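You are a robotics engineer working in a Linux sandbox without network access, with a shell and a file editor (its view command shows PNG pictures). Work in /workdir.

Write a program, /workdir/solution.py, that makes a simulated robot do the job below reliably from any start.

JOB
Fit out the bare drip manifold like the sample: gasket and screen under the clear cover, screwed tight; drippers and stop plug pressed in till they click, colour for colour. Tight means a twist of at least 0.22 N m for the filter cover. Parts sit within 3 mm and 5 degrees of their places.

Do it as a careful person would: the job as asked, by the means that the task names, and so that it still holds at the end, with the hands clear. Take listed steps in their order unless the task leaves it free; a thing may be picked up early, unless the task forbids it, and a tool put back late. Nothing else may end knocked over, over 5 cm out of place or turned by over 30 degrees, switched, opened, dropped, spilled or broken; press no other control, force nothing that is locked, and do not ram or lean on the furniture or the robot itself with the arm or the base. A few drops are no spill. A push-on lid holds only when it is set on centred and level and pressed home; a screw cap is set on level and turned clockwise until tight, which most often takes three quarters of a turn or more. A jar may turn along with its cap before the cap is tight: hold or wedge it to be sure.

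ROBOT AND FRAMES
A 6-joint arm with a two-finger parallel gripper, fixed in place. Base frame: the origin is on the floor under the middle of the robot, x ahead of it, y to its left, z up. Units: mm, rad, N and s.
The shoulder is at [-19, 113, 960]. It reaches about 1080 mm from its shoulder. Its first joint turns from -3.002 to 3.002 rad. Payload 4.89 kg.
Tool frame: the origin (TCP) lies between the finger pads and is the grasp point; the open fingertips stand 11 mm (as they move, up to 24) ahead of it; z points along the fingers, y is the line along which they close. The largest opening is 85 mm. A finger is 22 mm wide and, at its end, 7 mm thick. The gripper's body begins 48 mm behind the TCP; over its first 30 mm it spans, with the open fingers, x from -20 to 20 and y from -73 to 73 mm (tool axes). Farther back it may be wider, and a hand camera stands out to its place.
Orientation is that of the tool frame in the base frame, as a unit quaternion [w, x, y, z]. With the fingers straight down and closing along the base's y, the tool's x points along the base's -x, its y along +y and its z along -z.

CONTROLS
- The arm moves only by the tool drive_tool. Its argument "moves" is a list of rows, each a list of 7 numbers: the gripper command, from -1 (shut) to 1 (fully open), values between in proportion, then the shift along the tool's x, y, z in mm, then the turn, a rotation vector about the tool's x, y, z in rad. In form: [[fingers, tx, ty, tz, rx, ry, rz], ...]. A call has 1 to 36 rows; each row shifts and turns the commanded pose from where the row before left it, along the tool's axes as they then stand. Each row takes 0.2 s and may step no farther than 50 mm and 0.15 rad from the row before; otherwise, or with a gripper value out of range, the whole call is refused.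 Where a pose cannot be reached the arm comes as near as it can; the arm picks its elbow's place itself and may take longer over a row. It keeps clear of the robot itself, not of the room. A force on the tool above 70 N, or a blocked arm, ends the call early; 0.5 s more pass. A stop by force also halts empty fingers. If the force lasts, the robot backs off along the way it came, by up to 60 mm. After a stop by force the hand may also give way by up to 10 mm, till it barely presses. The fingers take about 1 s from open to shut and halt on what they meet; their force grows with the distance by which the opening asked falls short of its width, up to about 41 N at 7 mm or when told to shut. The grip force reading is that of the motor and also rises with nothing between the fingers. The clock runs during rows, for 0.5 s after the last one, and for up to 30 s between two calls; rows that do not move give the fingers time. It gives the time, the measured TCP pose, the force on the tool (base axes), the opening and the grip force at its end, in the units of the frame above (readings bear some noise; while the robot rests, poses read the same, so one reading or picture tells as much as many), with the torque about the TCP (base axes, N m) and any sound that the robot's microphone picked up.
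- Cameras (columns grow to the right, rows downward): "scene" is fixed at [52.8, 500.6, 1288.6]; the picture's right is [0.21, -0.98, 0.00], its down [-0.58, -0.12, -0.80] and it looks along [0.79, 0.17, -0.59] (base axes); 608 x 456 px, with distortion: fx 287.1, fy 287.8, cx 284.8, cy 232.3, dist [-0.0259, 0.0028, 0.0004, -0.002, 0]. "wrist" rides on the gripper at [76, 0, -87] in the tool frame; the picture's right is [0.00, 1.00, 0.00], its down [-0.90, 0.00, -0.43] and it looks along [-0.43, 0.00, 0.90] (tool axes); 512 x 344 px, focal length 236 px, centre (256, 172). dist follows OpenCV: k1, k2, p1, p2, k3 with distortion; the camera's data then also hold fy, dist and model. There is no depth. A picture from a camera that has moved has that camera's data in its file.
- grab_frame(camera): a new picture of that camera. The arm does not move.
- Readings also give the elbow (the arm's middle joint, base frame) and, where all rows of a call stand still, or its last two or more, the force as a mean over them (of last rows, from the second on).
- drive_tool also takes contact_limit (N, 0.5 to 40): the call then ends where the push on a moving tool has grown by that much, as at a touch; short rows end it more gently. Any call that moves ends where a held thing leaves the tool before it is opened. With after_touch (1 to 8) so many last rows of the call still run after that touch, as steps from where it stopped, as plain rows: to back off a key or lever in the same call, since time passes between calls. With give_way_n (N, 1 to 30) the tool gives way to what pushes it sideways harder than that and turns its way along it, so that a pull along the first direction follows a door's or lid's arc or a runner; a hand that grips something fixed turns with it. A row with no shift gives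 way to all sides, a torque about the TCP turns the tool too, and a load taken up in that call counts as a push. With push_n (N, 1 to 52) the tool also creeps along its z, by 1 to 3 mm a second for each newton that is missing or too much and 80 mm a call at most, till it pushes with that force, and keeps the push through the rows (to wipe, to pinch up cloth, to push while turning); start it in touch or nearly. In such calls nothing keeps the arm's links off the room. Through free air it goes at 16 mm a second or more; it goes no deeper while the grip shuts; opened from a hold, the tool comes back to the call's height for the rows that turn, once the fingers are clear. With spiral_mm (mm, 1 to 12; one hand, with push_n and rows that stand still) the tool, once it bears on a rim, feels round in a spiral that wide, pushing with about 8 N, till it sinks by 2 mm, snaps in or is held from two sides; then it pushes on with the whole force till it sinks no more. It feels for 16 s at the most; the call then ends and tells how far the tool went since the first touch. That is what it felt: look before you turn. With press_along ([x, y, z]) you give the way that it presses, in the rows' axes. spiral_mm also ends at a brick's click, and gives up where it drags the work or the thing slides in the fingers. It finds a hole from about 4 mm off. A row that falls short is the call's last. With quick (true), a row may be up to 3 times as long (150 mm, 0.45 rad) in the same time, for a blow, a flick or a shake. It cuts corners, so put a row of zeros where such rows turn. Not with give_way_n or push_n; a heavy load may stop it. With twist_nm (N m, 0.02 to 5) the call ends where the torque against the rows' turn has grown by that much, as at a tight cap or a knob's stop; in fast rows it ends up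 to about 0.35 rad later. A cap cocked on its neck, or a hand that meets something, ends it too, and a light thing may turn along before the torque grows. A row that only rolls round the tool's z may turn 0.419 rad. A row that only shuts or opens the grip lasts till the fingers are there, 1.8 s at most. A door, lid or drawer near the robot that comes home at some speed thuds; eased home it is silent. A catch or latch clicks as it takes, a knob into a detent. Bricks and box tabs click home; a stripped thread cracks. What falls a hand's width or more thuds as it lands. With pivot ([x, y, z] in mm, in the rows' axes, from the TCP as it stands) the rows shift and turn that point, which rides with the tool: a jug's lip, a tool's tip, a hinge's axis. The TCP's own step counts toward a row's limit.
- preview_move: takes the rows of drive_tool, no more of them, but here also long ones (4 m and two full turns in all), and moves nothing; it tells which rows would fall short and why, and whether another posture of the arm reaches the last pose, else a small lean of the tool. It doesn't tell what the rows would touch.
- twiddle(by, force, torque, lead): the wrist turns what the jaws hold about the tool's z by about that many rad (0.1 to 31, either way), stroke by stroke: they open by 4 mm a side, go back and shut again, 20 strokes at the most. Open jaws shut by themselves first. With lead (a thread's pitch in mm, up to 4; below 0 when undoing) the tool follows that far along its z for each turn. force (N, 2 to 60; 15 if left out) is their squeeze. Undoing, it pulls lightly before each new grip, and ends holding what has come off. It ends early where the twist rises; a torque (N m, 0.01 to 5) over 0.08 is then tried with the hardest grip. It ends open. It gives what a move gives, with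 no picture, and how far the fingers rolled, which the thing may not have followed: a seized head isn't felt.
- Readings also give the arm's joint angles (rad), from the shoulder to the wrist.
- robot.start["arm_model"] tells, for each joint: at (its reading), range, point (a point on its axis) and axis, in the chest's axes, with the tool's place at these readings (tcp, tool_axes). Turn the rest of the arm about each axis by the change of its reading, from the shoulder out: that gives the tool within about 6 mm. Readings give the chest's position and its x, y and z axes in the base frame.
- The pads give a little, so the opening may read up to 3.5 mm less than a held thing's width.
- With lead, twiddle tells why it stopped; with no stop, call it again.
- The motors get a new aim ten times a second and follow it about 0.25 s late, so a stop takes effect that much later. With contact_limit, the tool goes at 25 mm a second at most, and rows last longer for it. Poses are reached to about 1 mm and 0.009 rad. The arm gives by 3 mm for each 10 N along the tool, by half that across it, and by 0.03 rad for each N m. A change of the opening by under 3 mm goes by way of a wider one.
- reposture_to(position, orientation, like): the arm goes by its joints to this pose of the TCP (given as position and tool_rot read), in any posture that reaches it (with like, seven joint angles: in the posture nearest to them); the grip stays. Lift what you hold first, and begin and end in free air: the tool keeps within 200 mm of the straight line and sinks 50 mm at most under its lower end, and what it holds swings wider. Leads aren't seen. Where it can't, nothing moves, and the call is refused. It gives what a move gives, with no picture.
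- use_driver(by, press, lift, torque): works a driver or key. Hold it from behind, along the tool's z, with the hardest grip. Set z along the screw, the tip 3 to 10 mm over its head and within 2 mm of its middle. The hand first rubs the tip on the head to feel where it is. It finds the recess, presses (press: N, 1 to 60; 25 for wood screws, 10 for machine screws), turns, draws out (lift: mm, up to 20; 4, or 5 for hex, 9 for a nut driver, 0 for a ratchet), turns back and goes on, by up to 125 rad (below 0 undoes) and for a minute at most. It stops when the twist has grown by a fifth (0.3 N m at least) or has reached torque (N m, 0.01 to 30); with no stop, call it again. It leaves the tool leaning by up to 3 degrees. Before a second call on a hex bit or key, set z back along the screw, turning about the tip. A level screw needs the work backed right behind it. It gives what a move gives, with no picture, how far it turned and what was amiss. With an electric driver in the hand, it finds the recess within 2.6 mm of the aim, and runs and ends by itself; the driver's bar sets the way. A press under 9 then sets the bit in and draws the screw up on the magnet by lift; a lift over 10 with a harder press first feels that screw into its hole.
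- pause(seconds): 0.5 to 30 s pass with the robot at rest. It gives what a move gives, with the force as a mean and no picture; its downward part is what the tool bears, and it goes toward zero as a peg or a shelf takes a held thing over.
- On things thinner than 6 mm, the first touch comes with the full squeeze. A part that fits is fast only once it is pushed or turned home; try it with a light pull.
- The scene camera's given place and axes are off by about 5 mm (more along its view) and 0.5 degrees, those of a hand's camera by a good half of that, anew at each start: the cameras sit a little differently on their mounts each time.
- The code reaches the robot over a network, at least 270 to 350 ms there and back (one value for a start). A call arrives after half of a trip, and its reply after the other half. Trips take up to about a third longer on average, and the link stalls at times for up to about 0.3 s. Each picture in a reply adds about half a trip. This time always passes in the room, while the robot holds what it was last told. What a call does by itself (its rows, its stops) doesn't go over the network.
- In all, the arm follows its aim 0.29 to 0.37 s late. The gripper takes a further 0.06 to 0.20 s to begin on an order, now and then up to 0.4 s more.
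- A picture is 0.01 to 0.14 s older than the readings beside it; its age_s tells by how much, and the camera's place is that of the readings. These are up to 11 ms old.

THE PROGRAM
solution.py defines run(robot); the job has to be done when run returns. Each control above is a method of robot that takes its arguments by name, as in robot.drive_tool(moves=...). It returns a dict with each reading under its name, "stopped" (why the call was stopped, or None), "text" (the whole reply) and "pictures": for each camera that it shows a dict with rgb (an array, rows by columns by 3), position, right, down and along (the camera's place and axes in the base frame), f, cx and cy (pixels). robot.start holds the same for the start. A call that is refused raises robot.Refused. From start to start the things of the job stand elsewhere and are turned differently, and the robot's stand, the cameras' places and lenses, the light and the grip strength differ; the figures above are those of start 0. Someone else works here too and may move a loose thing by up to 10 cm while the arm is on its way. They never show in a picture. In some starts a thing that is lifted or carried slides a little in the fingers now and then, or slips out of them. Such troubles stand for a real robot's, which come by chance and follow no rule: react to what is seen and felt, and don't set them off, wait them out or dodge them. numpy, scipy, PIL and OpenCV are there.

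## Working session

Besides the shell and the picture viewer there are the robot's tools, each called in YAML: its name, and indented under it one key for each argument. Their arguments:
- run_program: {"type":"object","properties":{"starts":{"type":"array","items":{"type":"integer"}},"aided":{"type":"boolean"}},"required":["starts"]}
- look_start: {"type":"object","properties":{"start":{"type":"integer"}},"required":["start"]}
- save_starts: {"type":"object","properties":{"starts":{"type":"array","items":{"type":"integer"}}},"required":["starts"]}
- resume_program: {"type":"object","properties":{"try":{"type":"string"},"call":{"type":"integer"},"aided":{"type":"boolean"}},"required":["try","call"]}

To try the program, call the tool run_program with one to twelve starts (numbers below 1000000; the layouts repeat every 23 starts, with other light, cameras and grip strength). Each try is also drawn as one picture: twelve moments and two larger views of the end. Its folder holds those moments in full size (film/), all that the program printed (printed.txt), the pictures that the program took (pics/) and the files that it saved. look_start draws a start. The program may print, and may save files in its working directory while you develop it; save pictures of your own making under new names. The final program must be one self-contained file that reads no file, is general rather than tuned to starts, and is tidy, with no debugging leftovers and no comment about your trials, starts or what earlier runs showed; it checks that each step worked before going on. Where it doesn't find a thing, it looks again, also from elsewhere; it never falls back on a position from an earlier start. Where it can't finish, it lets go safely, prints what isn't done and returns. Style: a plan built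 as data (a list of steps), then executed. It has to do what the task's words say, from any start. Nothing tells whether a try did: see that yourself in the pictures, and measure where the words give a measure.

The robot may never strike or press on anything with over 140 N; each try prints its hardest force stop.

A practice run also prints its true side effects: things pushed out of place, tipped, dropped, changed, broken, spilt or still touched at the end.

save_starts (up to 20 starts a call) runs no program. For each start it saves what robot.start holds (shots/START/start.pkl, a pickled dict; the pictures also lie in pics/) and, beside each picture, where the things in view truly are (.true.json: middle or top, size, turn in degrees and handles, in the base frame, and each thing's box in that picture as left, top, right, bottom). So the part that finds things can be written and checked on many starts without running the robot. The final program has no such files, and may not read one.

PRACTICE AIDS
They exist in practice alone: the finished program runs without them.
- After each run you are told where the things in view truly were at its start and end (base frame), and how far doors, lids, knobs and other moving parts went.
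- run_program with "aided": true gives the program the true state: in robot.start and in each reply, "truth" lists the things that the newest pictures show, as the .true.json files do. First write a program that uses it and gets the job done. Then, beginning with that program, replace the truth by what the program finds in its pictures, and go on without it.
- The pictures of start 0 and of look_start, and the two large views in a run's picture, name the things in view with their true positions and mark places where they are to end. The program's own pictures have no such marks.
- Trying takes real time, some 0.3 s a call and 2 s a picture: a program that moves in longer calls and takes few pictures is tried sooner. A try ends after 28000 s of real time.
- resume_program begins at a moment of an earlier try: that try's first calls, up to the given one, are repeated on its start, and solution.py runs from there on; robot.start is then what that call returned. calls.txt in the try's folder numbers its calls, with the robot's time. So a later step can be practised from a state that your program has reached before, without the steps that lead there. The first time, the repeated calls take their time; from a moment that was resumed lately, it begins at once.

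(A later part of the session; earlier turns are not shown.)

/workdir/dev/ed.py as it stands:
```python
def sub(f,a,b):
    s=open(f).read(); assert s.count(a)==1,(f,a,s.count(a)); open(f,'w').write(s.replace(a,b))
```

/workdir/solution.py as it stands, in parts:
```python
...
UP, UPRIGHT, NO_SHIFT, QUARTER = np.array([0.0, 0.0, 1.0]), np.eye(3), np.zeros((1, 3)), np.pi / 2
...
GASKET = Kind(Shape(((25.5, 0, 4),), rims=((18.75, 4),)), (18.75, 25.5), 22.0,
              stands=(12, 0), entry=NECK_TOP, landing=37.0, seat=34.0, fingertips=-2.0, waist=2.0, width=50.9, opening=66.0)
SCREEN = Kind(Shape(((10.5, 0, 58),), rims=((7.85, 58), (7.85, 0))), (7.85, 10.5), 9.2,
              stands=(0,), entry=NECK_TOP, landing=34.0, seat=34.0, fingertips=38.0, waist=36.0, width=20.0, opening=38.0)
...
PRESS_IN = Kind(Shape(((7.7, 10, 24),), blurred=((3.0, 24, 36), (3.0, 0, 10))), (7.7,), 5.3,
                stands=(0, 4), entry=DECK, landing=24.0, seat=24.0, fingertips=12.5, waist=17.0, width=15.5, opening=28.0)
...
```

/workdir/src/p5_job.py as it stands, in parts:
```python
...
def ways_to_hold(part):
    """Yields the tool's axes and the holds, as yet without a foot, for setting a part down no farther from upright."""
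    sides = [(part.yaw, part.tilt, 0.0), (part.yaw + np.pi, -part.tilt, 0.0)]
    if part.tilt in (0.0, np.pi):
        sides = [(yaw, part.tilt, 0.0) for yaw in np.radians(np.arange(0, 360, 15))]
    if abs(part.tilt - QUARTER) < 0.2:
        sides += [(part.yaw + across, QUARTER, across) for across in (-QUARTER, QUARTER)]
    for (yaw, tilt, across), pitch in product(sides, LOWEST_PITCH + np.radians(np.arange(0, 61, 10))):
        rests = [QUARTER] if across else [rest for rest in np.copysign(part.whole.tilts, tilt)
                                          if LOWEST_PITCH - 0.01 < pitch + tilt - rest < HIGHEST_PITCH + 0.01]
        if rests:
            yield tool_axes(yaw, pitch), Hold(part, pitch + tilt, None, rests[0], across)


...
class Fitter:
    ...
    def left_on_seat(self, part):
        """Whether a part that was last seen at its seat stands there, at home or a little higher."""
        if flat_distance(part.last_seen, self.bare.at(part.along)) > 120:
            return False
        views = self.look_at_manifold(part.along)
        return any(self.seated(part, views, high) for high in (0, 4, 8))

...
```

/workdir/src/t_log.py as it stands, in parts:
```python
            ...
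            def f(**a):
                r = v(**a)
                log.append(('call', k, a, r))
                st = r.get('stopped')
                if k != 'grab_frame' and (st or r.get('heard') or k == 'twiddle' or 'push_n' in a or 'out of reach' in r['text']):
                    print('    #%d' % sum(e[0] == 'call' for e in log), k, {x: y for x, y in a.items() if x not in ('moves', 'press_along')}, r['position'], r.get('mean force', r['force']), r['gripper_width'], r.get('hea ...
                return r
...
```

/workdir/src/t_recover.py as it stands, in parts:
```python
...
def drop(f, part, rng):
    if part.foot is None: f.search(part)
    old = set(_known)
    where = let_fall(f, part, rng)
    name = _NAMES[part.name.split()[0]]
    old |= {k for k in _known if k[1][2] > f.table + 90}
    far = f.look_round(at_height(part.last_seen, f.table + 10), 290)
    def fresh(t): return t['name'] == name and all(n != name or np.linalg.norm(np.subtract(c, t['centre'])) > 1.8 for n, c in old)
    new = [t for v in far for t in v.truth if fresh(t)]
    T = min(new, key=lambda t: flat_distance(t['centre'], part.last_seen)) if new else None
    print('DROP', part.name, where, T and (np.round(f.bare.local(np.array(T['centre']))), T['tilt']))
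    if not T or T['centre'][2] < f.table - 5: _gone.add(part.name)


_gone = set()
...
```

run_program:
  starts: [37,38,39,40,41,42,43,44]
  aided: true

```text
start 37: the program ran to its end; ended at 2577 s after 888 calls; force stops 0; side effects: drip green on the floor; picture: runs/036_start37/film.png
truly, at the start (base frame, mm): bare drip manifold middle [398.0, 818.0, 764.0], turned 47.0 degrees; gasket middle [307.0, 603.0, 754.0], turned -49.0 degrees; filter screen middle [197.0, 650.0, 769.0], turned 31.0 degrees; filter cover middle [182.0, 734.0, 770.0], turned 157.0 degrees; dripper middle [354.0, 653.0, 762.0], turned -46.0 degrees; dripper middle [406.0, 702.0, 762.0], turned -46.0 degrees
truly, at the end (base frame, mm): bare drip manifold middle [398.0, 817.0, 764.0], turned 47.0 degrees; gasket middle [339.0, 749.0, 776.0], turned -37.0 degrees; filter screen middle [338.0, 750.0, 803.0], turned 23.0 degrees; filter cover middle [339.0, 749.0, 814.0], turned 163.0 degrees; dripper middle [393.0, 808.0, 782.0], turned -40.0 degrees; stop plug middle [409.0, 826.0, 776.0], turned -104.0 degrees; dripper middle [426.0, 843.0, 782.0], turned -59.0 degrees; dripper middle [442.0, 861.0, 782.0], turned -80.0 degrees; dripper middle [458.0, 878.0, 782.0], turned -80.0 degrees; dripper middle [475.0, 896.0, 782.0], turned 108.0 degrees; sample drip manifold middle [308.0, 866.0, 789.0], turned 45.0 degrees; dripper holder middle [432.0, 727.0, 747.0], turned 43.0 degrees; gasket rest middle [307.0, 603.0, 746.0], turned 41.0 degrees; mouldy soil block middle [156.0, 820.0, 761.0], turned -25.0 degrees; vermiculite cup middle [127.0, 976.0, 783.0], turned -45.0 degrees; seed dish middle [226.0, 1103.0, 753.0], turned -45.0 degrees
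DROP screen seat (array([ 56., -61.,  22.]), 99)
DROP dripper of port 7 way (array([180., -44.,   8.]), 91)
setback: fit the dripper of port 5: the dripper of port 5 has left the hand
DROP dripper of port 4 seat (array([128.,   0.,  43.]), 0)
DROP dripper of port 2 way (array([127., -46.,   8.]), 91)
DROP dripper of port 1 way (array([81., -0., 42.]), 0)
setback: fit the dripper of port 1: the dripper of port 1 is nowhere to be seen
not fitted: the dripper of port 1
the manifold is fitted out
t 2577.2 pics 181 cpu 837

start 38: the program ran to its end; ended at 760 s after 343 calls; force stops 0; side effects: none; picture: runs/036_start38/film.png
truly, at the start (base frame, mm): bare drip manifold middle [275.0, 821.0, 764.0], turned 44.0 degrees; gasket middle [174.0, 648.0, 754.0], turned -42.0 degrees; filter screen middle [100.0, 660.0, 769.0], turned -138.0 degrees; filter cover middle [82.0, 723.0, 770.0], turned 57.0 degrees; dripper middle [337.0, 766.0, 762.0], turned -45.0 degrees; dripper middle [414.0, 842.0, 762.0], turned -45.0 degrees; stop plug middle [489.0, 897.0, 752.0], turned -37.0 degrees; dripper middle [302.0, 672.0, 758.0], turned 56.0 degrees; dripper middle [251.0, 637.0, 758.0], turned -49.0 degrees; dripper middle [363.0, 791.0, 762.0], turned -45.0 degrees; dripper middle [286.0, 715.0, 762.0], turned -45.0 degrees; gasket rest middle [174.0, 648.0, 746.0], turned 48.0 degrees; mouldy soil block middle [49.0, 856.0, 761.0], turned -25.0 degrees
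truly, at the end (base frame, mm): bare drip manifold middle [275.0, 821.0, 764.0], turned 44.0 degrees; gasket middle [210.0, 756.0, 786.0], turned -37.0 degrees; filter screen middle [100.0, 660.0, 769.0], turned -138.0 degrees; filter cover middle [82.0, 723.0, 770.0], turned 57.0 degrees; dripper middle [337.0, 766.0, 762.0], turned -45.0 degrees; dripper middle [414.0, 842.0, 762.0], turned -45.0 degrees; stop plug middle [489.0, 897.0, 752.0], turned -37.0 degrees; dripper middle [302.0, 672.0, 758.0], turned 56.0 degrees; dripper middle [251.0, 637.0, 758.0], turned -49.0 degrees; dripper middle [363.0, 791.0, 762.0], turned -45.0 degrees; dripper middle [286.0, 715.0, 762.0], turned -45.0 degrees; gasket rest middle [174.0, 648.0, 746.0], turned 48.0 degrees; sample drip manifold middle [202.0, 902.0, 789.0], turned 45.0 degrees; dripper holder middle [337.0, 766.0, 747.0], turned 45.0 degrees; mouldy soil block middle [49.0, 856.0, 761.0], turned -25.0 degrees; vermiculite cup middle [21.0, 1011.0, 783.0], turned -45.0 degrees
DROP gasket seat (array([-2.,  1., 46.]), 23)
setback: fit the gasket: the gasket does not sit in its place
setback: fit the gasket: the gasket does not sit in its place
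setback: fit the gasket: the gasket does not sit in its place
setback: fit the gasket: the gasket does not sit in its place
setback: fit the gasket: the gasket does not sit in its place
setback: fit the gasket: the gasket does not sit in its place
setback: fit the gasket: the gasket does not sit in its place
setback: fit the gasket: the gasket does not sit in its place
setback: fit the gasket: the gasket does not sit in its place
setback: fit the gasket: the gasket does not sit in its place
not done: fit the gasket
not done: fit the screen
not done: drop cover
not done: fit the cover
not done: drop dripper of port 7
not done: fit the dripper of port 7
not done: drop dripper of port 6
not done: fit the dripper of port 6
not done: fit the dripper of port 5
not done: fit the dripper of port 4
not done: fit the dripper of port 2
not done: drop dripper of port 1
not done: fit the dripper of port 1
not done: fit the stop plug
not fitted: the gasket
not fitted: the screen
not fitted: the cover
not fitted: the dripper of port 7
not fitted: the dripper of port 6
not fitted: the dripper of port 5
not fitted: the dripper of port 4
not fitted: the dripper of port 2
not fitted: the dripper of port 1
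not fitted: the stop plug
t 759.4 pics 107 cpu 64

start 39: the program ran to its end; ended at 2940 s after 1091 calls; force stops 0; side effects: drip white on the floor; picture: runs/036_start39/film.png
truly, at the start (base frame, mm): bare drip manifold middle [764.0, -73.0, 764.0], turned -41.0 degrees; gasket middle [585.0, -6.0, 754.0], turned -128.0 degrees; filter screen middle [770.0, 247.0, 769.0], turned 125.0 degrees; filter cover middle [624.0, 102.0, 770.0], turned -147.0 degrees; dripper middle [838.0, -275.0, 758.0], turned -17.0 degrees; dripper middle [913.0, -205.0, 758.0], turned 33.0 degrees; stop plug middle [758.0, -180.0, 756.0], turned -135.0 degrees; dripper middle [631.0, -53.0, 762.0], turned -135.0 degrees; dripper middle [682.0, -104.0, 762.0], turned -135.0 degrees; dripper middle [689.0, -177.0, 758.0], turned -51.0 degrees; dripper middle [671.0, 69.0, 758.0], turned -6.0 degrees; dripper holder middle [707.0, -129.0, 747.0], turned -45.0 degrees; gasket rest middle [585.0, -6.0, 746.0], turned -38.0 degrees
truly, at the end (base frame, mm): bare drip manifold middle [764.0, -74.0, 764.0], turned -41.0 degrees; gasket middle [695.0, -17.0, 776.0], turned -128.0 degrees; filter screen middle [694.0, -16.0, 803.0], turned 72.0 degrees; filter cover middle [695.0, -17.0, 814.0], turned -134.0 degrees; dripper middle [737.0, -53.0, 782.0], turned 134.0 degrees; dripper middle [755.0, -69.0, 782.0], turned 33.0 degrees; dripper middle [791.0, -101.0, 782.0], turned -88.0 degrees; dripper middle [809.0, -116.0, 782.0], turned -135.0 degrees; dripper middle [827.0, -132.0, 782.0], turned -135.0 degrees; dripper middle [846.0, -148.0, 782.0], turned -48.0 degrees; gasket rest middle [585.0, -6.0, 746.0], turned -38.0 degrees; dripper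 holder middle [707.0, -129.0, 747.0], turned -45.0 degrees; sample drip manifold middle [831.0, 11.0, 789.0], turned -45.0 degrees; mouldy soil block middle [785.0, 163.0, 761.0], turned -115.0 degrees
DROP dripper of port 6 way (array([172.,  -8.,  52.]), 0)
DROP dripper of port 5 way (array([124., -24.,  20.]), 91)
DROP dripper of port 4 seat (array([123.,   1.,  52.]), 0)
setback: fit the dripper of port 4: the dripper of port 4 has left the hand
DROP dripper of port 1 rise (array([81.,  0., 42.]), 0)
setback: fit the stop plug: the stop plug has left the hand
setback: fit the stop plug: the fingers met something beside the stop plug
setback: fit the stop plug: the stop plug is nowhere to be seen
not fitted: the stop plug
the manifold is fitted out
t 2939.9 pics 264 cpu 709

start 40: the program ran to its end; ended at 1722 s after 625 calls; force stops 0; side effects: drip pink on the floor; picture: runs/036_start40/film.png
truly, at the start (base frame, mm): bare drip manifold middle [386.0, -585.0, 764.0], turned -86.0 degrees; gasket middle [303.0, -379.0, 754.0], turned -174.0 degrees; filter screen middle [389.0, -428.0, 769.0], turned -121.0 degrees; filter cover middle [561.0, -346.0, 770.0], turned -154.0 degrees; dripper middle [303.0, -580.0, 762.0], turned 180.0 degrees; dripper middle [283.0, -763.0, 758.0], turned 42.0 degrees; stop plug middle [328.0, -823.0, 752.0], turned 16.0 degrees; dripper middle [303.0, -472.0, 762.0], turned 180.0 degrees; dripper middle [261.0, -518.0, 758.0], turned 88.0 degrees; dripper middle [303.0, -616.0, 762.0], turned 180.0 degrees; dripper middle [303.0, -508.0, 762.0], turned 180.0 degrees; mouldy soil block middle [570.0, -440.0, 761.0], turned -160.0 degrees; sample drip manifold middle [495.0, -580.0, 789.0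], turned -90.0 degrees; gasket rest middle [303.0, -379.0, 746.0], turned -84.0 degrees; plastic plant pot middle [710.0, -390.0, 785.0], turned 180.0 degrees; dripper holder middle [303.0, -580.0, 747.0], turned -90.0 degrees
truly, at the end (base frame, mm): bare drip manifold middle [385.0, -585.0, 764.0], turned -86.0 degrees; gasket middle [377.0, -496.0, 776.0], turned -174.0 degrees; filter screen middle [390.0, -428.0, 769.0], turned -124.0 degrees; filter cover middle [376.0, -496.0, 814.0], turned -150.0 degrees; dripper middle [333.0, -533.0, 750.0], turned -43.0 degrees; dripper middle [382.0, -575.0, 782.0], turned 48.0 degrees; stop plug middle [383.0, -599.0, 776.0], turned 11.0 degrees; dripper middle [385.0, -623.0, 782.0], turned 134.0 degrees; dripper middle [387.0, -647.0, 782.0], turned 4.0 degrees; dripper middle [388.0, -671.0, 782.0], turned 20.0 degrees; dripper holder middle [303.0, -580.0, 747.0], turned -90.0 degrees; sample drip manifold middle [495.0, -580.0, 789.0], turned -90.0 degrees; gasket rest middle [303.0, -379.0, 746.0], turned -84.0 degrees; mouldy soil block middle [570.0, -440.0, 761.0], turned -160.0 degrees; seed dish middle [720.0, -690.0, 753.0], turned 180.0 degrees; plastic plant pot middle [710.0, -390.0, 785.0], turned 180.0 degrees
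DROP screen rise None
DROP cover seat (array([ 0., -0., 74.]), 0)
DROP dripper of port 7 rise (array([ -300., -1111.,  -732.]), 91)
DROP dripper of port 6 seat (array([181.,  51.,  10.]), 72)
DROP dripper of port 4 seat (array([129.,  -0.,  43.]), 0)
DROP dripper of port 1 seat (array([81.,  0., 42.]), 0)
setback: fit the dripper of port 1: the fingers met something beside the dripper of port 1
setback: fit the dripper of port 1: the fingers met something beside the dripper of port 1
setback: fit the dripper of port 1: the fingers met something beside the dripper of port 1
setback: fit the dripper of port 1: the dripper of port 1 is nowhere to be seen
not fitted: the screen
not fitted: the dripper of port 7
not fitted: the dripper of port 1
the manifold is fitted out
t 1722.1 pics 145 cpu 481

start 41: the program ran to its end; ended at 1979 s after 760 calls; force stops 0; side effects: none; picture: runs/036_start41/film.png
truly, at the start (base frame, mm): bare drip manifold middle [280.0, 687.0, 764.0], turned -1.0 degrees; gasket middle [93.0, 688.0, 754.0], turned -75.0 degrees; filter screen middle [61.0, 612.0, 769.0], turned -163.0 degrees; filter cover middle [110.0, 788.0, 770.0], turned 88.0 degrees; dripper middle [488.0, 703.0, 758.0], turned -137.0 degrees; dripper middle [489.0, 602.0, 758.0], turned 151.0 degrees; stop plug middle [350.0, 612.0, 756.0], turned -90.0 degrees; dripper middle [347.0, 568.0, 758.0], turned 22.0 degrees; dripper middle [449.0, 636.0, 758.0], turned 38.0 degrees; dripper middle [279.0, 562.0, 758.0], turned -24.0 degrees; dripper middle [127.0, 614.0, 758.0], turned 81.0 degrees; dripper holder middle [278.0, 612.0, 747.0], turned 0.0 degrees; gasket rest middle [93.0, 688.0, 746.0], turned 15.0 degrees; sample drip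 manifold middle [280.0, 795.0, 789.0], turned 0.0 degrees
truly, at the end (base frame, mm): bare drip manifold middle [280.0, 687.0, 764.0], turned -1.0 degrees; gasket middle [189.0, 685.0, 776.0], turned -93.0 degrees; filter screen middle [190.0, 685.0, 803.0], turned 34.0 degrees; filter cover middle [190.0, 685.0, 814.0], turned 89.0 degrees; dripper middle [246.0, 684.0, 782.0], turned -177.0 degrees; dripper middle [270.0, 684.0, 782.0], turned 5.0 degrees; stop plug middle [294.0, 684.0, 776.0], turned -133.0 degrees; dripper middle [318.0, 683.0, 782.0], turned 162.0 degrees; dripper middle [342.0, 683.0, 782.0], turned -161.0 degrees; dripper middle [366.0, 682.0, 782.0], turned -115.0 degrees; dripper middle [390.0, 682.0, 782.0], turned -87.0 degrees; dripper holder middle [278.0, 612.0, 747.0], turned 0.0 degrees; sample drip manifold middle [280.0, 795.0, 789.0], turned 0.0 degrees; gasket rest middle [93.0, 688.0, 746.0], turned 15.0 degrees; mouldy soil block middle [140.0, 870.0, 761.0], turned -70.0 degrees; vermiculite cup middle [230.0, 1000.0, 783.0], turned -90.0 degrees
DROP dripper of port 5 way (array([176.,   0.,  42.]), 0)
DROP dripper of port 4 rise (array([ 164., -118.,    8.]), 91)
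DROP dripper of port 2 seat (array([128.,  -1.,  42.]), 0)
DROP dripper of port 1 way (array([80.,  0., 42.]), 0)
the manifold is fitted out
t 1979.0 pics 145 cpu 423

start 42: the program ran to its end; ended at 1655 s after 624 calls; force stops 0; side effects: none; picture: runs/036_start42/film.png
truly, at the start (base frame, mm): bare drip manifold middle [323.0, 736.0, 764.0], turned 45.0 degrees; gasket middle [232.0, 538.0, 754.0], turned -36.0 degrees; filter screen middle [204.0, 617.0, 769.0], turned 25.0 degrees; filter cover middle [30.0, 664.0, 770.0], turned 78.0 degrees; dripper middle [343.0, 579.0, 758.0], turned -53.0 degrees; dripper middle [476.0, 903.0, 758.0], turned 31.0 degrees; stop plug middle [430.0, 856.0, 752.0], turned -160.0 degrees; dripper middle [292.0, 590.0, 762.0], turned -45.0 degrees; dripper middle [385.0, 619.0, 758.0], turned -112.0 degrees; dripper middle [513.0, 792.0, 758.0], turned -47.0 degrees; dripper middle [317.0, 616.0, 762.0], turned -45.0 degrees; gasket rest middle [232.0, 538.0, 746.0], turned 54.0 degrees; dripper holder middle [368.0, 667.0, 747.0], turned 45.0 degrees; sample drip manifold middle [237.0, 795.0, 789.0], turned 45.0 degrees; mouldy soil block middle [85.0, 750.0, 761.0], turned -25.0 degrees
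truly, at the end (base frame, mm): bare drip manifold middle [322.0, 735.0, 764.0], turned 45.0 degrees; gasket middle [261.0, 669.0, 776.0], turned -35.0 degrees; filter screen middle [261.0, 669.0, 803.0], turned 42.0 degrees; filter cover middle [261.0, 670.0, 814.0], turned 90.0 degrees; dripper middle [300.0, 709.0, 782.0], turned 37.0 degrees; dripper middle [317.0, 726.0, 782.0], turned -23.0 degrees; stop plug middle [334.0, 743.0, 776.0], turned 139.0 degrees; dripper middle [351.0, 760.0, 782.0], turned -93.0 degrees; dripper middle [368.0, 777.0, 782.0], turned 158.0 degrees; dripper middle [385.0, 794.0, 782.0], turned 123.0 degrees; dripper middle [402.0, 811.0, 782.0], turned 10.0 degrees; dripper holder middle [368.0, 667.0, 747.0], turned 45.0 degrees; sample drip manifold middle [237.0, 795.0, 789.0], turned 45.0 degrees; gasket rest middle [232.0, 538.0, 746.0], turned 54.0 degrees; mouldy soil block middle [85.0, 750.0, 761.0], turned -25.0 degrees; vermiculite cup middle [57.0, 905.0, 783.0], turned -45.0 degrees
DROP dripper of port 6 seat (array([175.,  -6.,  52.]), 0)
DROP dripper of port 2 way (array([128.,  -0.,  42.]), 0)
DROP stop plug way (array([159.,  61.,   8.]), 91)
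the manifold is fitted out
t 1654.4 pics 123 cpu 393

start 43: the program ran to its end; ended at 2947 s after 1066 calls; force stops 0; side effects: drip white on the floor; picture: runs/036_start43/film.png
truly, at the start (base frame, mm): bare drip manifold middle [310.0, 722.0, 764.0], turned 45.0 degrees; gasket middle [223.0, 530.0, 754.0], turned -41.0 degrees; filter screen middle [52.0, 701.0, 769.0], turned 42.0 degrees; filter cover middle [136.0, 597.0, 770.0], turned 96.0 degrees; dripper middle [348.0, 655.0, 762.0], turned -46.0 degrees; dripper middle [472.0, 805.0, 758.0], turned -134.0 degrees; stop plug middle [501.0, 845.0, 752.0], turned 131.0 degrees; dripper middle [516.0, 799.0, 758.0], turned -53.0 degrees; dripper middle [322.0, 630.0, 762.0], turned -46.0 degrees; dripper middle [374.0, 680.0, 762.0], turned -46.0 degrees; dripper middle [297.0, 604.0, 762.0], turned -46.0 degrees; plastic plant pot middle [-49.0, 813.0, 785.0], turned -45.0 degrees
truly, at the end (base frame, mm): bare drip manifold middle [310.0, 722.0, 764.0], turned 45.0 degrees; gasket middle [247.0, 656.0, 776.0], turned 47.0 degrees; filter screen middle [52.0, 702.0, 769.0], turned 28.0 degrees; filter cover middle [248.0, 656.0, 814.0], turned 96.0 degrees; dripper middle [288.0, 696.0, 782.0], turned 134.0 degrees; dripper middle [305.0, 712.0, 782.0], turned 96.0 degrees; dripper middle [339.0, 746.0, 782.0], turned 146.0 degrees; dripper middle [356.0, 763.0, 782.0], turned -89.0 degrees; dripper middle [373.0, 780.0, 782.0], turned -36.0 degrees; dripper middle [390.0, 797.0, 782.0], turned 15.0 degrees; sample drip manifold middle [237.0, 795.0, 789.0], turned 45.0 degrees; dripper holder middle [348.0, 655.0, 747.0], turned 44.0 degrees; mouldy soil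 block middle [85.0, 750.0, 761.0], turned -25.0 degrees; gasket rest middle [223.0, 530.0, 746.0], turned 49.0 degrees; seed dish middle [156.0, 1032.0, 753.0], turned -45.0 degrees; vermiculite cup middle [41.0, 910.0, 783.0], turned -46.0 degrees
DROP gasket rise (array([-111.,  -17.,    4.]), 175)
DROP screen rise None
DROP dripper of port 7 seat (array([278.,  -7.,   8.]), 91)
setback: fit the dripper of port 7: the fingers met something beside the dripper of port 7
DROP dripper of port 6 seat (array([177.,   6.,  46.]), 25)
setback: fit the dripper of port 6: the fingers met something beside the dripper of port 6
setback: fit the dripper of port 6: the fingers met something beside the dripper of port 6
setback: fit the dripper of port 6: the fingers met something beside the dripper of port 6
setback: fit the dripper of port 6: the fingers met something beside the dripper of port 6
setback: fit the dripper of port 6: the fingers met something beside the dripper of port 6
DROP dripper of port 5 seat (array([176.,  -0.,  42.]), 0)
DROP dripper of port 2 seat (array([ 67., -44.,   8.]), 91)
setback: fit the dripper of port 2: the seat of the dripper of port 2 is not where it was
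DROP stop plug way (array([ 453., -225., -732.]), 91)
not fitted: the screen
not fitted: the stop plug
the manifold is fitted out
t 2946.6 pics 235 cpu 735

start 44: the program ran to its end; ended at 1839 s after 710 calls; force stops 0; side effects: drip white on the floor; picture: runs/036_start44/film.png
truly, at the start (base frame, mm): bare drip manifold middle [280.0, 691.0, 764.0], turned 0.0 degrees; gasket middle [74.0, 627.0, 754.0], turned -90.0 degrees; filter screen middle [115.0, 689.0, 769.0], turned -75.0 degrees; filter cover middle [97.0, 770.0, 770.0], turned -123.0 degrees; dripper middle [511.0, 733.0, 758.0], turned -26.0 degrees; dripper middle [470.0, 704.0, 758.0], turned -90.0 degrees; stop plug middle [431.0, 719.0, 752.0], turned -8.0 degrees; dripper middle [135.0, 564.0, 758.0], turned -134.0 degrees; dripper middle [494.0, 633.0, 758.0], turned -129.0 degrees; dripper middle [313.0, 613.0, 762.0], turned -92.0 degrees; dripper middle [274.0, 567.0, 758.0], turned -100.0 degrees
truly, at the end (base frame, mm): bare drip manifold middle [280.0, 691.0, 764.0], turned 0.0 degrees; gasket middle [190.0, 688.0, 776.0], turned -97.0 degrees; filter screen middle [191.0, 688.0, 803.0], turned -75.0 degrees; filter cover middle [190.0, 688.0, 814.0], turned -118.0 degrees; dripper middle [246.0, 688.0, 782.0], turned 142.0 degrees; dripper middle [270.0, 688.0, 782.0], turned -118.0 degrees; dripper middle [318.0, 688.0, 782.0], turned 6.0 degrees; dripper middle [342.0, 688.0, 782.0], turned -23.0 degrees; dripper middle [366.0, 688.0, 782.0], turned -107.0 degrees; dripper middle [390.0, 688.0, 782.0], turned 140.0 degrees; sample drip manifold middle [280.0, 795.0, 789.0], turned 0.0 degrees; dripper holder middle [277.0, 614.0, 747.0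], turned -2.0 degrees; mouldy soil block middle [140.0, 870.0, 761.0], turned -70.0 degrees; gasket rest middle [74.0, 627.0, 746.0], turned 0.0 degrees; vermiculite cup middle [230.0, 1000.0, 783.0], turned -90.0 degrees; seed dish middle [390.0, 1020.0, 753.0], turned -90.0 degrees
DROP cover seat (array([ 0., -0., 74.]), 0)
DROP dripper of port 6 seat (array([174.,  -1.,  45.]), 2)
DROP dripper of port 5 way (array([264., -97.,   8.]), 91)
DROP dripper of port 4 way (array([ 110., -118.,    8.]), 91)
DROP dripper of port 2 seat (array([128.,  -0.,  42.]), 0)
DROP stop plug seat (array([ 428., -356., -732.]), 91)
not fitted: the stop plug
the manifold is fitted out
t 1839.2 pics 141 cpu 376
```

```bash
cd /workdir && python dev/picks.py 036_start39 "plug" 5; grep -E "PLAN stop|sightings stop" runs/036_start39/trace.txt | cut -c1-170 | head -5; echo; python dev/picks.py 036_start40 "port 1" 8; grep -E "PLAN dripper of port 1|sightings dripper of port 1" runs/036_start40/trace.txt | cut -c1-170; echo; python dev/picks.py 036_start43 "port 6" 7; grep -E "PLAN dripper of port [67]" runs/036_start43/trace.txt | cut -c1-170;  python dev/picks.py 036_start43 "port 7" 3
```

```text
pick 1 truth [758.0, -180.0, 756.0] t 0 y -135.0 in tool [ 0.1 -0.8 24.8] y-axis bearing 54 pitch 0
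     #698 z794.9 w28.3 f1  | #699 z795.4 w28.3 f0  | #700 z780.8 w28.3 f0  | #701 z780.8 w15.4 f0  | #702 z797.3 w15.4 f0  | #703 z887.7 w0.0 f0 
pick 2 truth [846.0, -148.0, 782.0] t 0 y -48.0 in tool [ 200.  -238.5 -120. ] y-axis bearing 96 pitch -30
     #868 z877.4 w22.8 f1  | #869 z805.2 w22.8 f1  | #870 z784.4 w22.8 f0  | #871 z779.8 w22.8 f1 in row 5: | #872 z779.8 w22.8 f6 
    sightings stop plug [ 758. -177.  851.] (220, 290) [685.   47.7 760. ] y134 t119 s0.59 | [709.  -24.7 839. ] y93 t22 s0.57
    sightings stop plug [695.  37. 752.] (59, 200) 
    sightings stop plug [709. -31. 855.] (59, 200) 
    sightings stop plug [566.   4. 740.] (220, 290) [807.8   1.2 750.6] y7 t47 s0.63
    sightings stop plug [795.  -0. 762.] (59, 200) 

pick 1 truth [303.0, -580.0, 762.0] t 0 y 180.0 in tool [ 0.7  1.  18.7] y-axis bearing 9 pitch 0
     #361 z807.4 w28.0 f0  | #362 z805.5 w28.0 f-1  | #363 z780.5 w28.0 f1  | #364 z780.7 w15.6 f0  | #365 z796.7 w15.6 f1  | #366 z889.9 w15.6 f-0 
pick 2 truth [333.0, -533.0, 750.0] t 74 y -44.0 in tool [-11.7  -0.6  27.8] y-axis bearing -38 pitch 30
     #409 z810.0 w24.6 f1  | #410 z790.0 w24.6 f-0  | #411 z790.1 w24.6 f-0  | #412 z789.0 w24.6 f-0  | #413 z780.0 w24.6 f0 in row 7: | #414 z779.9 w24.6 f6 
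pick 3 truth [333.0, -533.0, 750.0] t 74 y -44.0 in tool [10.6  0.2 28.4] y-axis bearing 141 pitch -30
     #452 z879.6 w24.6 f0  | #453 z807.2 w24.6 f0  | #454 z789.1 w24.6 f-0  | #455 z780.1 w24.6 f0 in row 7: | #456 z779.9 w24.6 f6 
pick 4 truth [333.0, -533.0, 750.0] t 74 y -44.0 in tool [-9.1 -0.9 29.5] y-axis bearing -39 pitch 30
     #497 z789.3 w24.6 f1  | #498 z789.1 w24.6 f0  | #499 z787.8 w24.6 f-0  | #500 z790.3 w24.6 f0  | #501 z780.2 w24.6 f-0 in row 7: | #502 z780.1 w24.6 f6 
    sightings dripper of port 1 [ 383. -551.  840.] (220, 290) [ 323.1 -546.   746. ] y232 t72 s0.61
    sightings dripper of port 1 [ 333. -533.  751.] (71, 200) [ 323.  -546.4  745.7] y232 t72 s0.66 | [ 323.  -546.4  745.7] y232 t72 s0.66
    PLAN dripper of port 1 [ 35. -46.  11.] t72 rad p30 ->90 [-24.64  -0.    17.13]
    sightings dripper of port 1 [ 323. -546.  746.] (220, 290) [ 322.8 -546.2  745.8] y231 t72 s0.61
    sightings dripper of port 1 [ 333. -534.  751.] (71, 200) [ 322.6 -546.1  745. ] y231 t72 s0.63 | [ 322.6 -546.1  745. ] y231 t72 s0.63
    PLAN dripper of port 1 [ 35. -46.  10.] t72 rad p-30 ->-90 [23.6  -0.   16.94]
    sightings dripper of port 1 [ 323. -546.  745.] (220, 290) [ 322.7 -546.5  746.3] y232 t73 s0.63
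    sightings dripper of port 1 [ 333. -534.  751.] (71, 200) [ 323.8 -546.2  743.6] y231 t68 s0.59 | [ 323.8 -546.2  743.6] y231 t68 s0.59
    PLAN dripper of port 1 [ 35. -45.  10.] t68 rad p30 ->90 [-21.83  -0.    18.91]
    sightings dripper of port 1 [ 324. -546.  744.] (220, 290) [ 322.7 -546.1  746.1] y231 t72 s0.62
    sightings dripper of port 1 [ 333. -534.  751.] (71, 200) 
    sightings dripper of port 1 [ 301. -389.  740.] (220, 290) 
    sightings dripper of port 1 [ 293. -590.  740.] (220, 290) [ 329.3 -540.1  773.1] y243 t158 s0.62
    sightings dripper of port 1 [ 334. -788.  740.] (220, 290) 
    sightings dripper of port 1 [ 533. -756.  740.] (220, 290) [ 325.4 -545.   745.6] y232 t72 s0.66
    sightings dripper of port 1 [ 552. -575.  740.] (220, 290) [ 345.2 -534.9  767.9] y17 t136 s0.75
    sightings dripper of port 1 [ 642. -409.  740.] (220, 290) 
    sightings dripper of port 1 [ 500. -378.  740.] (220, 290) 

pick 1 truth [374.0, 680.0, 762.0] t 0 y -46.0 in tool [ 0.5  1.  18.2] y-axis bearing 135 pitch 0
     #376 z806.5 w28.2 f-0  | #377 z806.5 w28.2 f-1  | #378 z780.2 w28.2 f0  | #379 z780.2 w15.5 f0  | #380 z795.8 w15.5 f1  | #381 z888.6 w15.5 f0 
pick 2 truth [370.0, 785.0, 786.0] t 25 y -65.0 in tool [-13.3  -0.3  13.9] y-axis bearing 38 pitch 30
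     #423 z877.7 w24.3 f-0  | #424 z851.6 w24.3 f2  | #425 z832.1 w24.3 f-0  | #426 z807.1 w24.3 f-0 in row 13 | #427 z804.7 w24.0 f5 
pick 3 truth [370.0, 785.0, 786.0] t 25 y -63.0 in tool [-5.7  1.  30.3] y-axis bearing -142 pitch 20
     #465 z877.1 w24.2 f1  | #466 z851.7 w24.2 f0  | #467 z832.0 w24.2 f1  | #468 z816.5 w24.2 f0 in row 9: | #469 z816.4 w24.1 f6 
pick 4 truth [370.0, 785.0, 786.0] t 26 y -62.0 in tool [ 2.1 -0.5 30.4] y-axis bearing 38 pitch -20
     #507 z877.7 w24.2 f0  | #508 z852.0 w24.2 f-1  | #509 z832.1 w24.2 f0  | #510 z832.4 w24.2 f0  | #511 z815.5 w24.2 f0 in row 9: | #512 z815.3 w24.2 f8 
pick 5 truth [370.0, 785.0, 786.0] t 26 y -61.0 in tool [-6.5 -0.2 30.4] y-axis bearing -141 pitch 20
     #550 z877.6 w24.5 f0  | #551 z852.1 w24.5 f-0  | #552 z831.4 w24.5 f-0  | #553 z816.8 w24.5 f1 in row 9: | #554 z816.8 w23.7 f7 
pick 6 truth [370.0, 785.0, 786.0] t 25 y -61.0 in tool [-1.2  0.9 31.7] y-axis bearing -141 pitch 0
     #592 z876.0 w24.4 f-1  | #593 z849.1 w24.4 f1  | #594 z829.3 w24.4 f-0  | #595 z818.0 w24.4 f1 in row 8: | #596 z817.7 w24.4 f7 
pick 7 truth [370.0, 785.0, 786.0] t 25 y -61.0 in tool [-11.3  -0.5  13.9] y-axis bearing 39 pitch 20
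     #638 z803.9 w24.2 f-0 in row 13 | #639 z804.9 w21.1 f1  | #640 z802.0 w21.1 f-1 in row 5: | #641 z802.9 w15.6 f-0  | #642 z818.5 w15.6 f-0  | #643 z887.8 w15.6 f0 
    PLAN dripper of port 7 [278.  -6.   8.] t90 rad p-10 ->-90 [15.74  0.   16.95]
    PLAN dripper of port 7 [ 93. 224.   8.] t90 rad p-30 ->0 [-13.72  -0.    31.2 ]
    PLAN dripper of port 7 [ 93. 224.   8.] t90 rad p0 ->90 [-17.    0.   18.5]
    PLAN dripper of port 7 [ 88. 217.   8.] t90 rad p-30 ->0 [-12.72  -0.    31.2 ]
    PLAN dripper of port 6 [177.   6.  45.] t24 rad p30 ->0 [-25.68  -0.    21.59]
    PLAN dripper of port 6 [177.   6.  45.] t24 rad p20 ->-0 [-2.87  0.   43.16]
    PLAN dripper of port 6 [177.   6.  46.] t23 rad p-20 ->0 [ 0.05 -0.   43.87]
    PLAN dripper of port 6 [177.   6.  45.] t24 rad p20 ->-0 [-3.75  0.   43.85]
    PLAN dripper of port 6 [177.   6.  45.] t24 rad p0 ->-0 [ 5.9  -0.   36.13]
    PLAN dripper of port 6 [177.   6.  45.] t24 rad p20 ->0 [-22.71  -0.    25.92]
pick 1 truth [297.0, 604.0, 762.0] t 0 y -46.0 in tool [ 0.7 -0.  17.4] y-axis bearing 177 pitch 0
     #164 z826.3 w27.5 f0  | #166 z806.3 w27.5 f0  | #167 z779.3 w27.5 f0  | #168 z779.4 w15.5 f1  | #169 z795.4 w15.5 f-1  | #170 z888.3 w15.5 f0 
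pick 2 truth [450.0, 848.0, 748.0] t 91 y -51.0 in tool [-2.  -1.2 18.6] y-axis bearing 128 pitch -10
     #215 z769.6 w24.2 f0  | #216 z769.6 w21.3 f-0  | #217 z765.8 w21.3 f2  | #218 z766.0 w15.5 f4  | #219 z780.5 w15.5 f-0  | #220 z877.8 w15.5 f-0 
pick 3 truth [156.0, 880.0, 748.0] t 91 y 90.0 in tool [14.6 -0.6 44.9] y-axis bearing 89 pitch -29
     #247 z877.6 w24.1 f1  | #248 z805.3 w24.1 f0  | #249 z795.5 w24.1 f2 in row 6: | #250 z795.1 w24.1 f2 in row 4: | #251 z794.3 w24.1 f5 
```

```bash
cd /workdir && python - <<'E'
exec(open('dev/ed.py').read())
sub('src/p5_job.py','''    if abs(part.tilt - QUARTER) < 0.2:
''','''    elif part.kind is PRESS_IN and part.tilt < 0.55:  # the fingers straighten it as they close
        sides += [(part.yaw + across, 0.0, 0.0) for across in (-QUARTER, QUARTER)]
    elif abs(part.tilt - QUARTER) < 0.2:
''')
sub('src/p5_job.py','''        """Whether a part that was last seen at its seat stands there, at home or a little higher."""''','''        """Whether a part that was last seen at its seat stands there; what is pressed or screwed may stand higher."""''')
sub('src/p5_job.py','''for high in (0, 4, 8))''','''for high in ((0,) if part.kind in (GASKET, SCREEN) else (0, 4, 8)))''')
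sub('src/t_recover.py','''    if not T or T['centre'][2] < f.table - 5: _gone.add(part.name)''','''    if T and T['centre'][2] < f.table - 5: _gone.add(part.name)''')
E
sed -n '/^def ways_to_hold/,/^class Fitter/p' src/p5_job.py; cat src/p?_*.py src/t_recover.py src/t_log.py > solution.py && python -m py_compile solution.py; grep -n "DROP gasket" -B3 runs/036_start38/trace.txt | cut -c1-100; awk 'length>122' src/p?_*.py
```

```text
def ways_to_hold(part):
    """Yields the tool's axes and the holds, as yet without a foot, for setting a part down no farther from upright."""
    sides = [(part.yaw, part.tilt, 0.0), (part.yaw + np.pi, -part.tilt, 0.0)]
    if part.tilt in (0.0, np.pi):
        sides = [(yaw, part.tilt, 0.0) for yaw in np.radians(np.arange(0, 360, 15))]
    elif part.kind is PRESS_IN and part.tilt < 0.55:  # the fingers straighten it as they close
        sides += [(part.yaw + across, 0.0, 0.0) for across in (-QUARTER, QUARTER)]
    elif abs(part.tilt - QUARTER) < 0.2:
        sides += [(part.yaw + across, QUARTER, across) for across in (-QUARTER, QUARTER)]
    for (yaw, tilt, across), pitch in product(sides, LOWEST_PITCH + np.radians(np.arange(0, 61, 10))):
        rests = [QUARTER] if across else [rest for rest in np.copysign(part.whole.tilts, tilt)
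                                          if LOWEST_PITCH - 0.01 < pitch + tilt - rest < HIGHEST_PITCH + 0.01]
        if rests:
            yield tool_axes(yaw, pitch), Hold(part, pitch + tilt, None, rests[0], across)


def footholds(hold, axes, table):
    """Where in the tool frame the part's foot can be for such a hold, and how weak the grip is there."""
    part, shape, tip = hold.part, hold.part.whole, fingertip(hold.width)
    spine, ends = part.axes[:, 2] @ axes, (min(shape.trunk), max(shape.trunk))
    if hold.across:
        waist, contact = np.mean(ends), circle(np.zeros(3), shape.radius, 16)[0][:, [0, 2, 1]]
    else:
        waist = part.kind.waist
        contact = np.outer(np.clip(waist + np.linspace(-7, 7, 8), *ends) - waist, spine)
    waists = np.array([(aside, 0.0, tip - deep) for aside in range(-12, 13) for deep in np.arange(-5, 13, 0.7)])
    depth = lambda points: np.minimum(11 - abs(points[..., 0]), tip - points[..., 2])
    bite = np.sort(depth(waists[:, None] + contact))[:, -3:].mean(1)
    feet, usable = waists - waist * spine, bite > 2
    if hold.across and np.ptp(ends) < shape.height:
        usable &= depth(waists) < -PORT_RADIUS - 0.3  # the fingers stay over its peg and its nozzle
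    rest = hold.set_down_at
    spare = -8.0 if part.kind is GASKET else 1.5 if rest else 4.0  # under the fingers; the gasket can flop down
    for up, room in ((axes[2], part.foot[2] - table - 1.5),
                     (tool_axes(0.0, hold.pitch - rest)[2], part.rest_height(rest) - spare)):
        usable &= feet @ up < (hand_points(hold.width) @ up).min() + room
    weakness = 0.8 * np.maximum(3.5 - bite, 0) ** 2 + 0.05 * abs(7 - bite) + 0.01 * abs(waists[:, 0])
    return feet[usable], weakness[usable]


class Fitter:
7-done: map what else stands in the way
8-done: search for the parts that did not show
9-    pick part d(tool) [ 0.43 -0.8   0.01] share 0.94 mis 0.09 w 66.1 pitch -0
10:DROP gasket seat (array([-2.,  1., 46.]), 23)
    curves += [circle([0, 0, z], r) for r, z in ((BORE_RADIUS, NECK_TOP), (NECK_RADIUS, NECK_TOP), (HOUSING_RADIUS, DECK))]
        return edge_agreement(views, partial(manifold_outline, fitted=fitted), frame.at(along), frame.pose[1], NO_SHIFT)[0]
              stands=(12, 0), entry=NECK_TOP, landing=37.0, seat=34.0, fingertips=-2.0, waist=2.0, width=50.9, opening=66.0)
    return edge_agreement(views, part.whole.outline, foot, axes, shifts) + 0.5 * colouring(views, part, foot, axes, shifts)
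    sections += [(tip - 20, 11, half, half + 14), (tip - 37, 16, half, half + 33), (tip - 58, 20, half, max(half + 33, 62)),
        rows = {tuple(np.round(frame.origin / 8)): frame for frame in rows if abs(wrap(frame.yaw - self.bare.yaw)) < QUARTER
        points = np.concatenate([places[..., None, :] + hand @ np.swapaxes(axes, -1, -2), forearm_points(places, axes)], -2)
        """The same for a part that is astray: to take it where there is room, and to turn it toward upright on the way."""
                    options.append((cost + self.awkwardness(hold, place, axes, reliefs), axes, replace(hold, foot=feet[i])))
```

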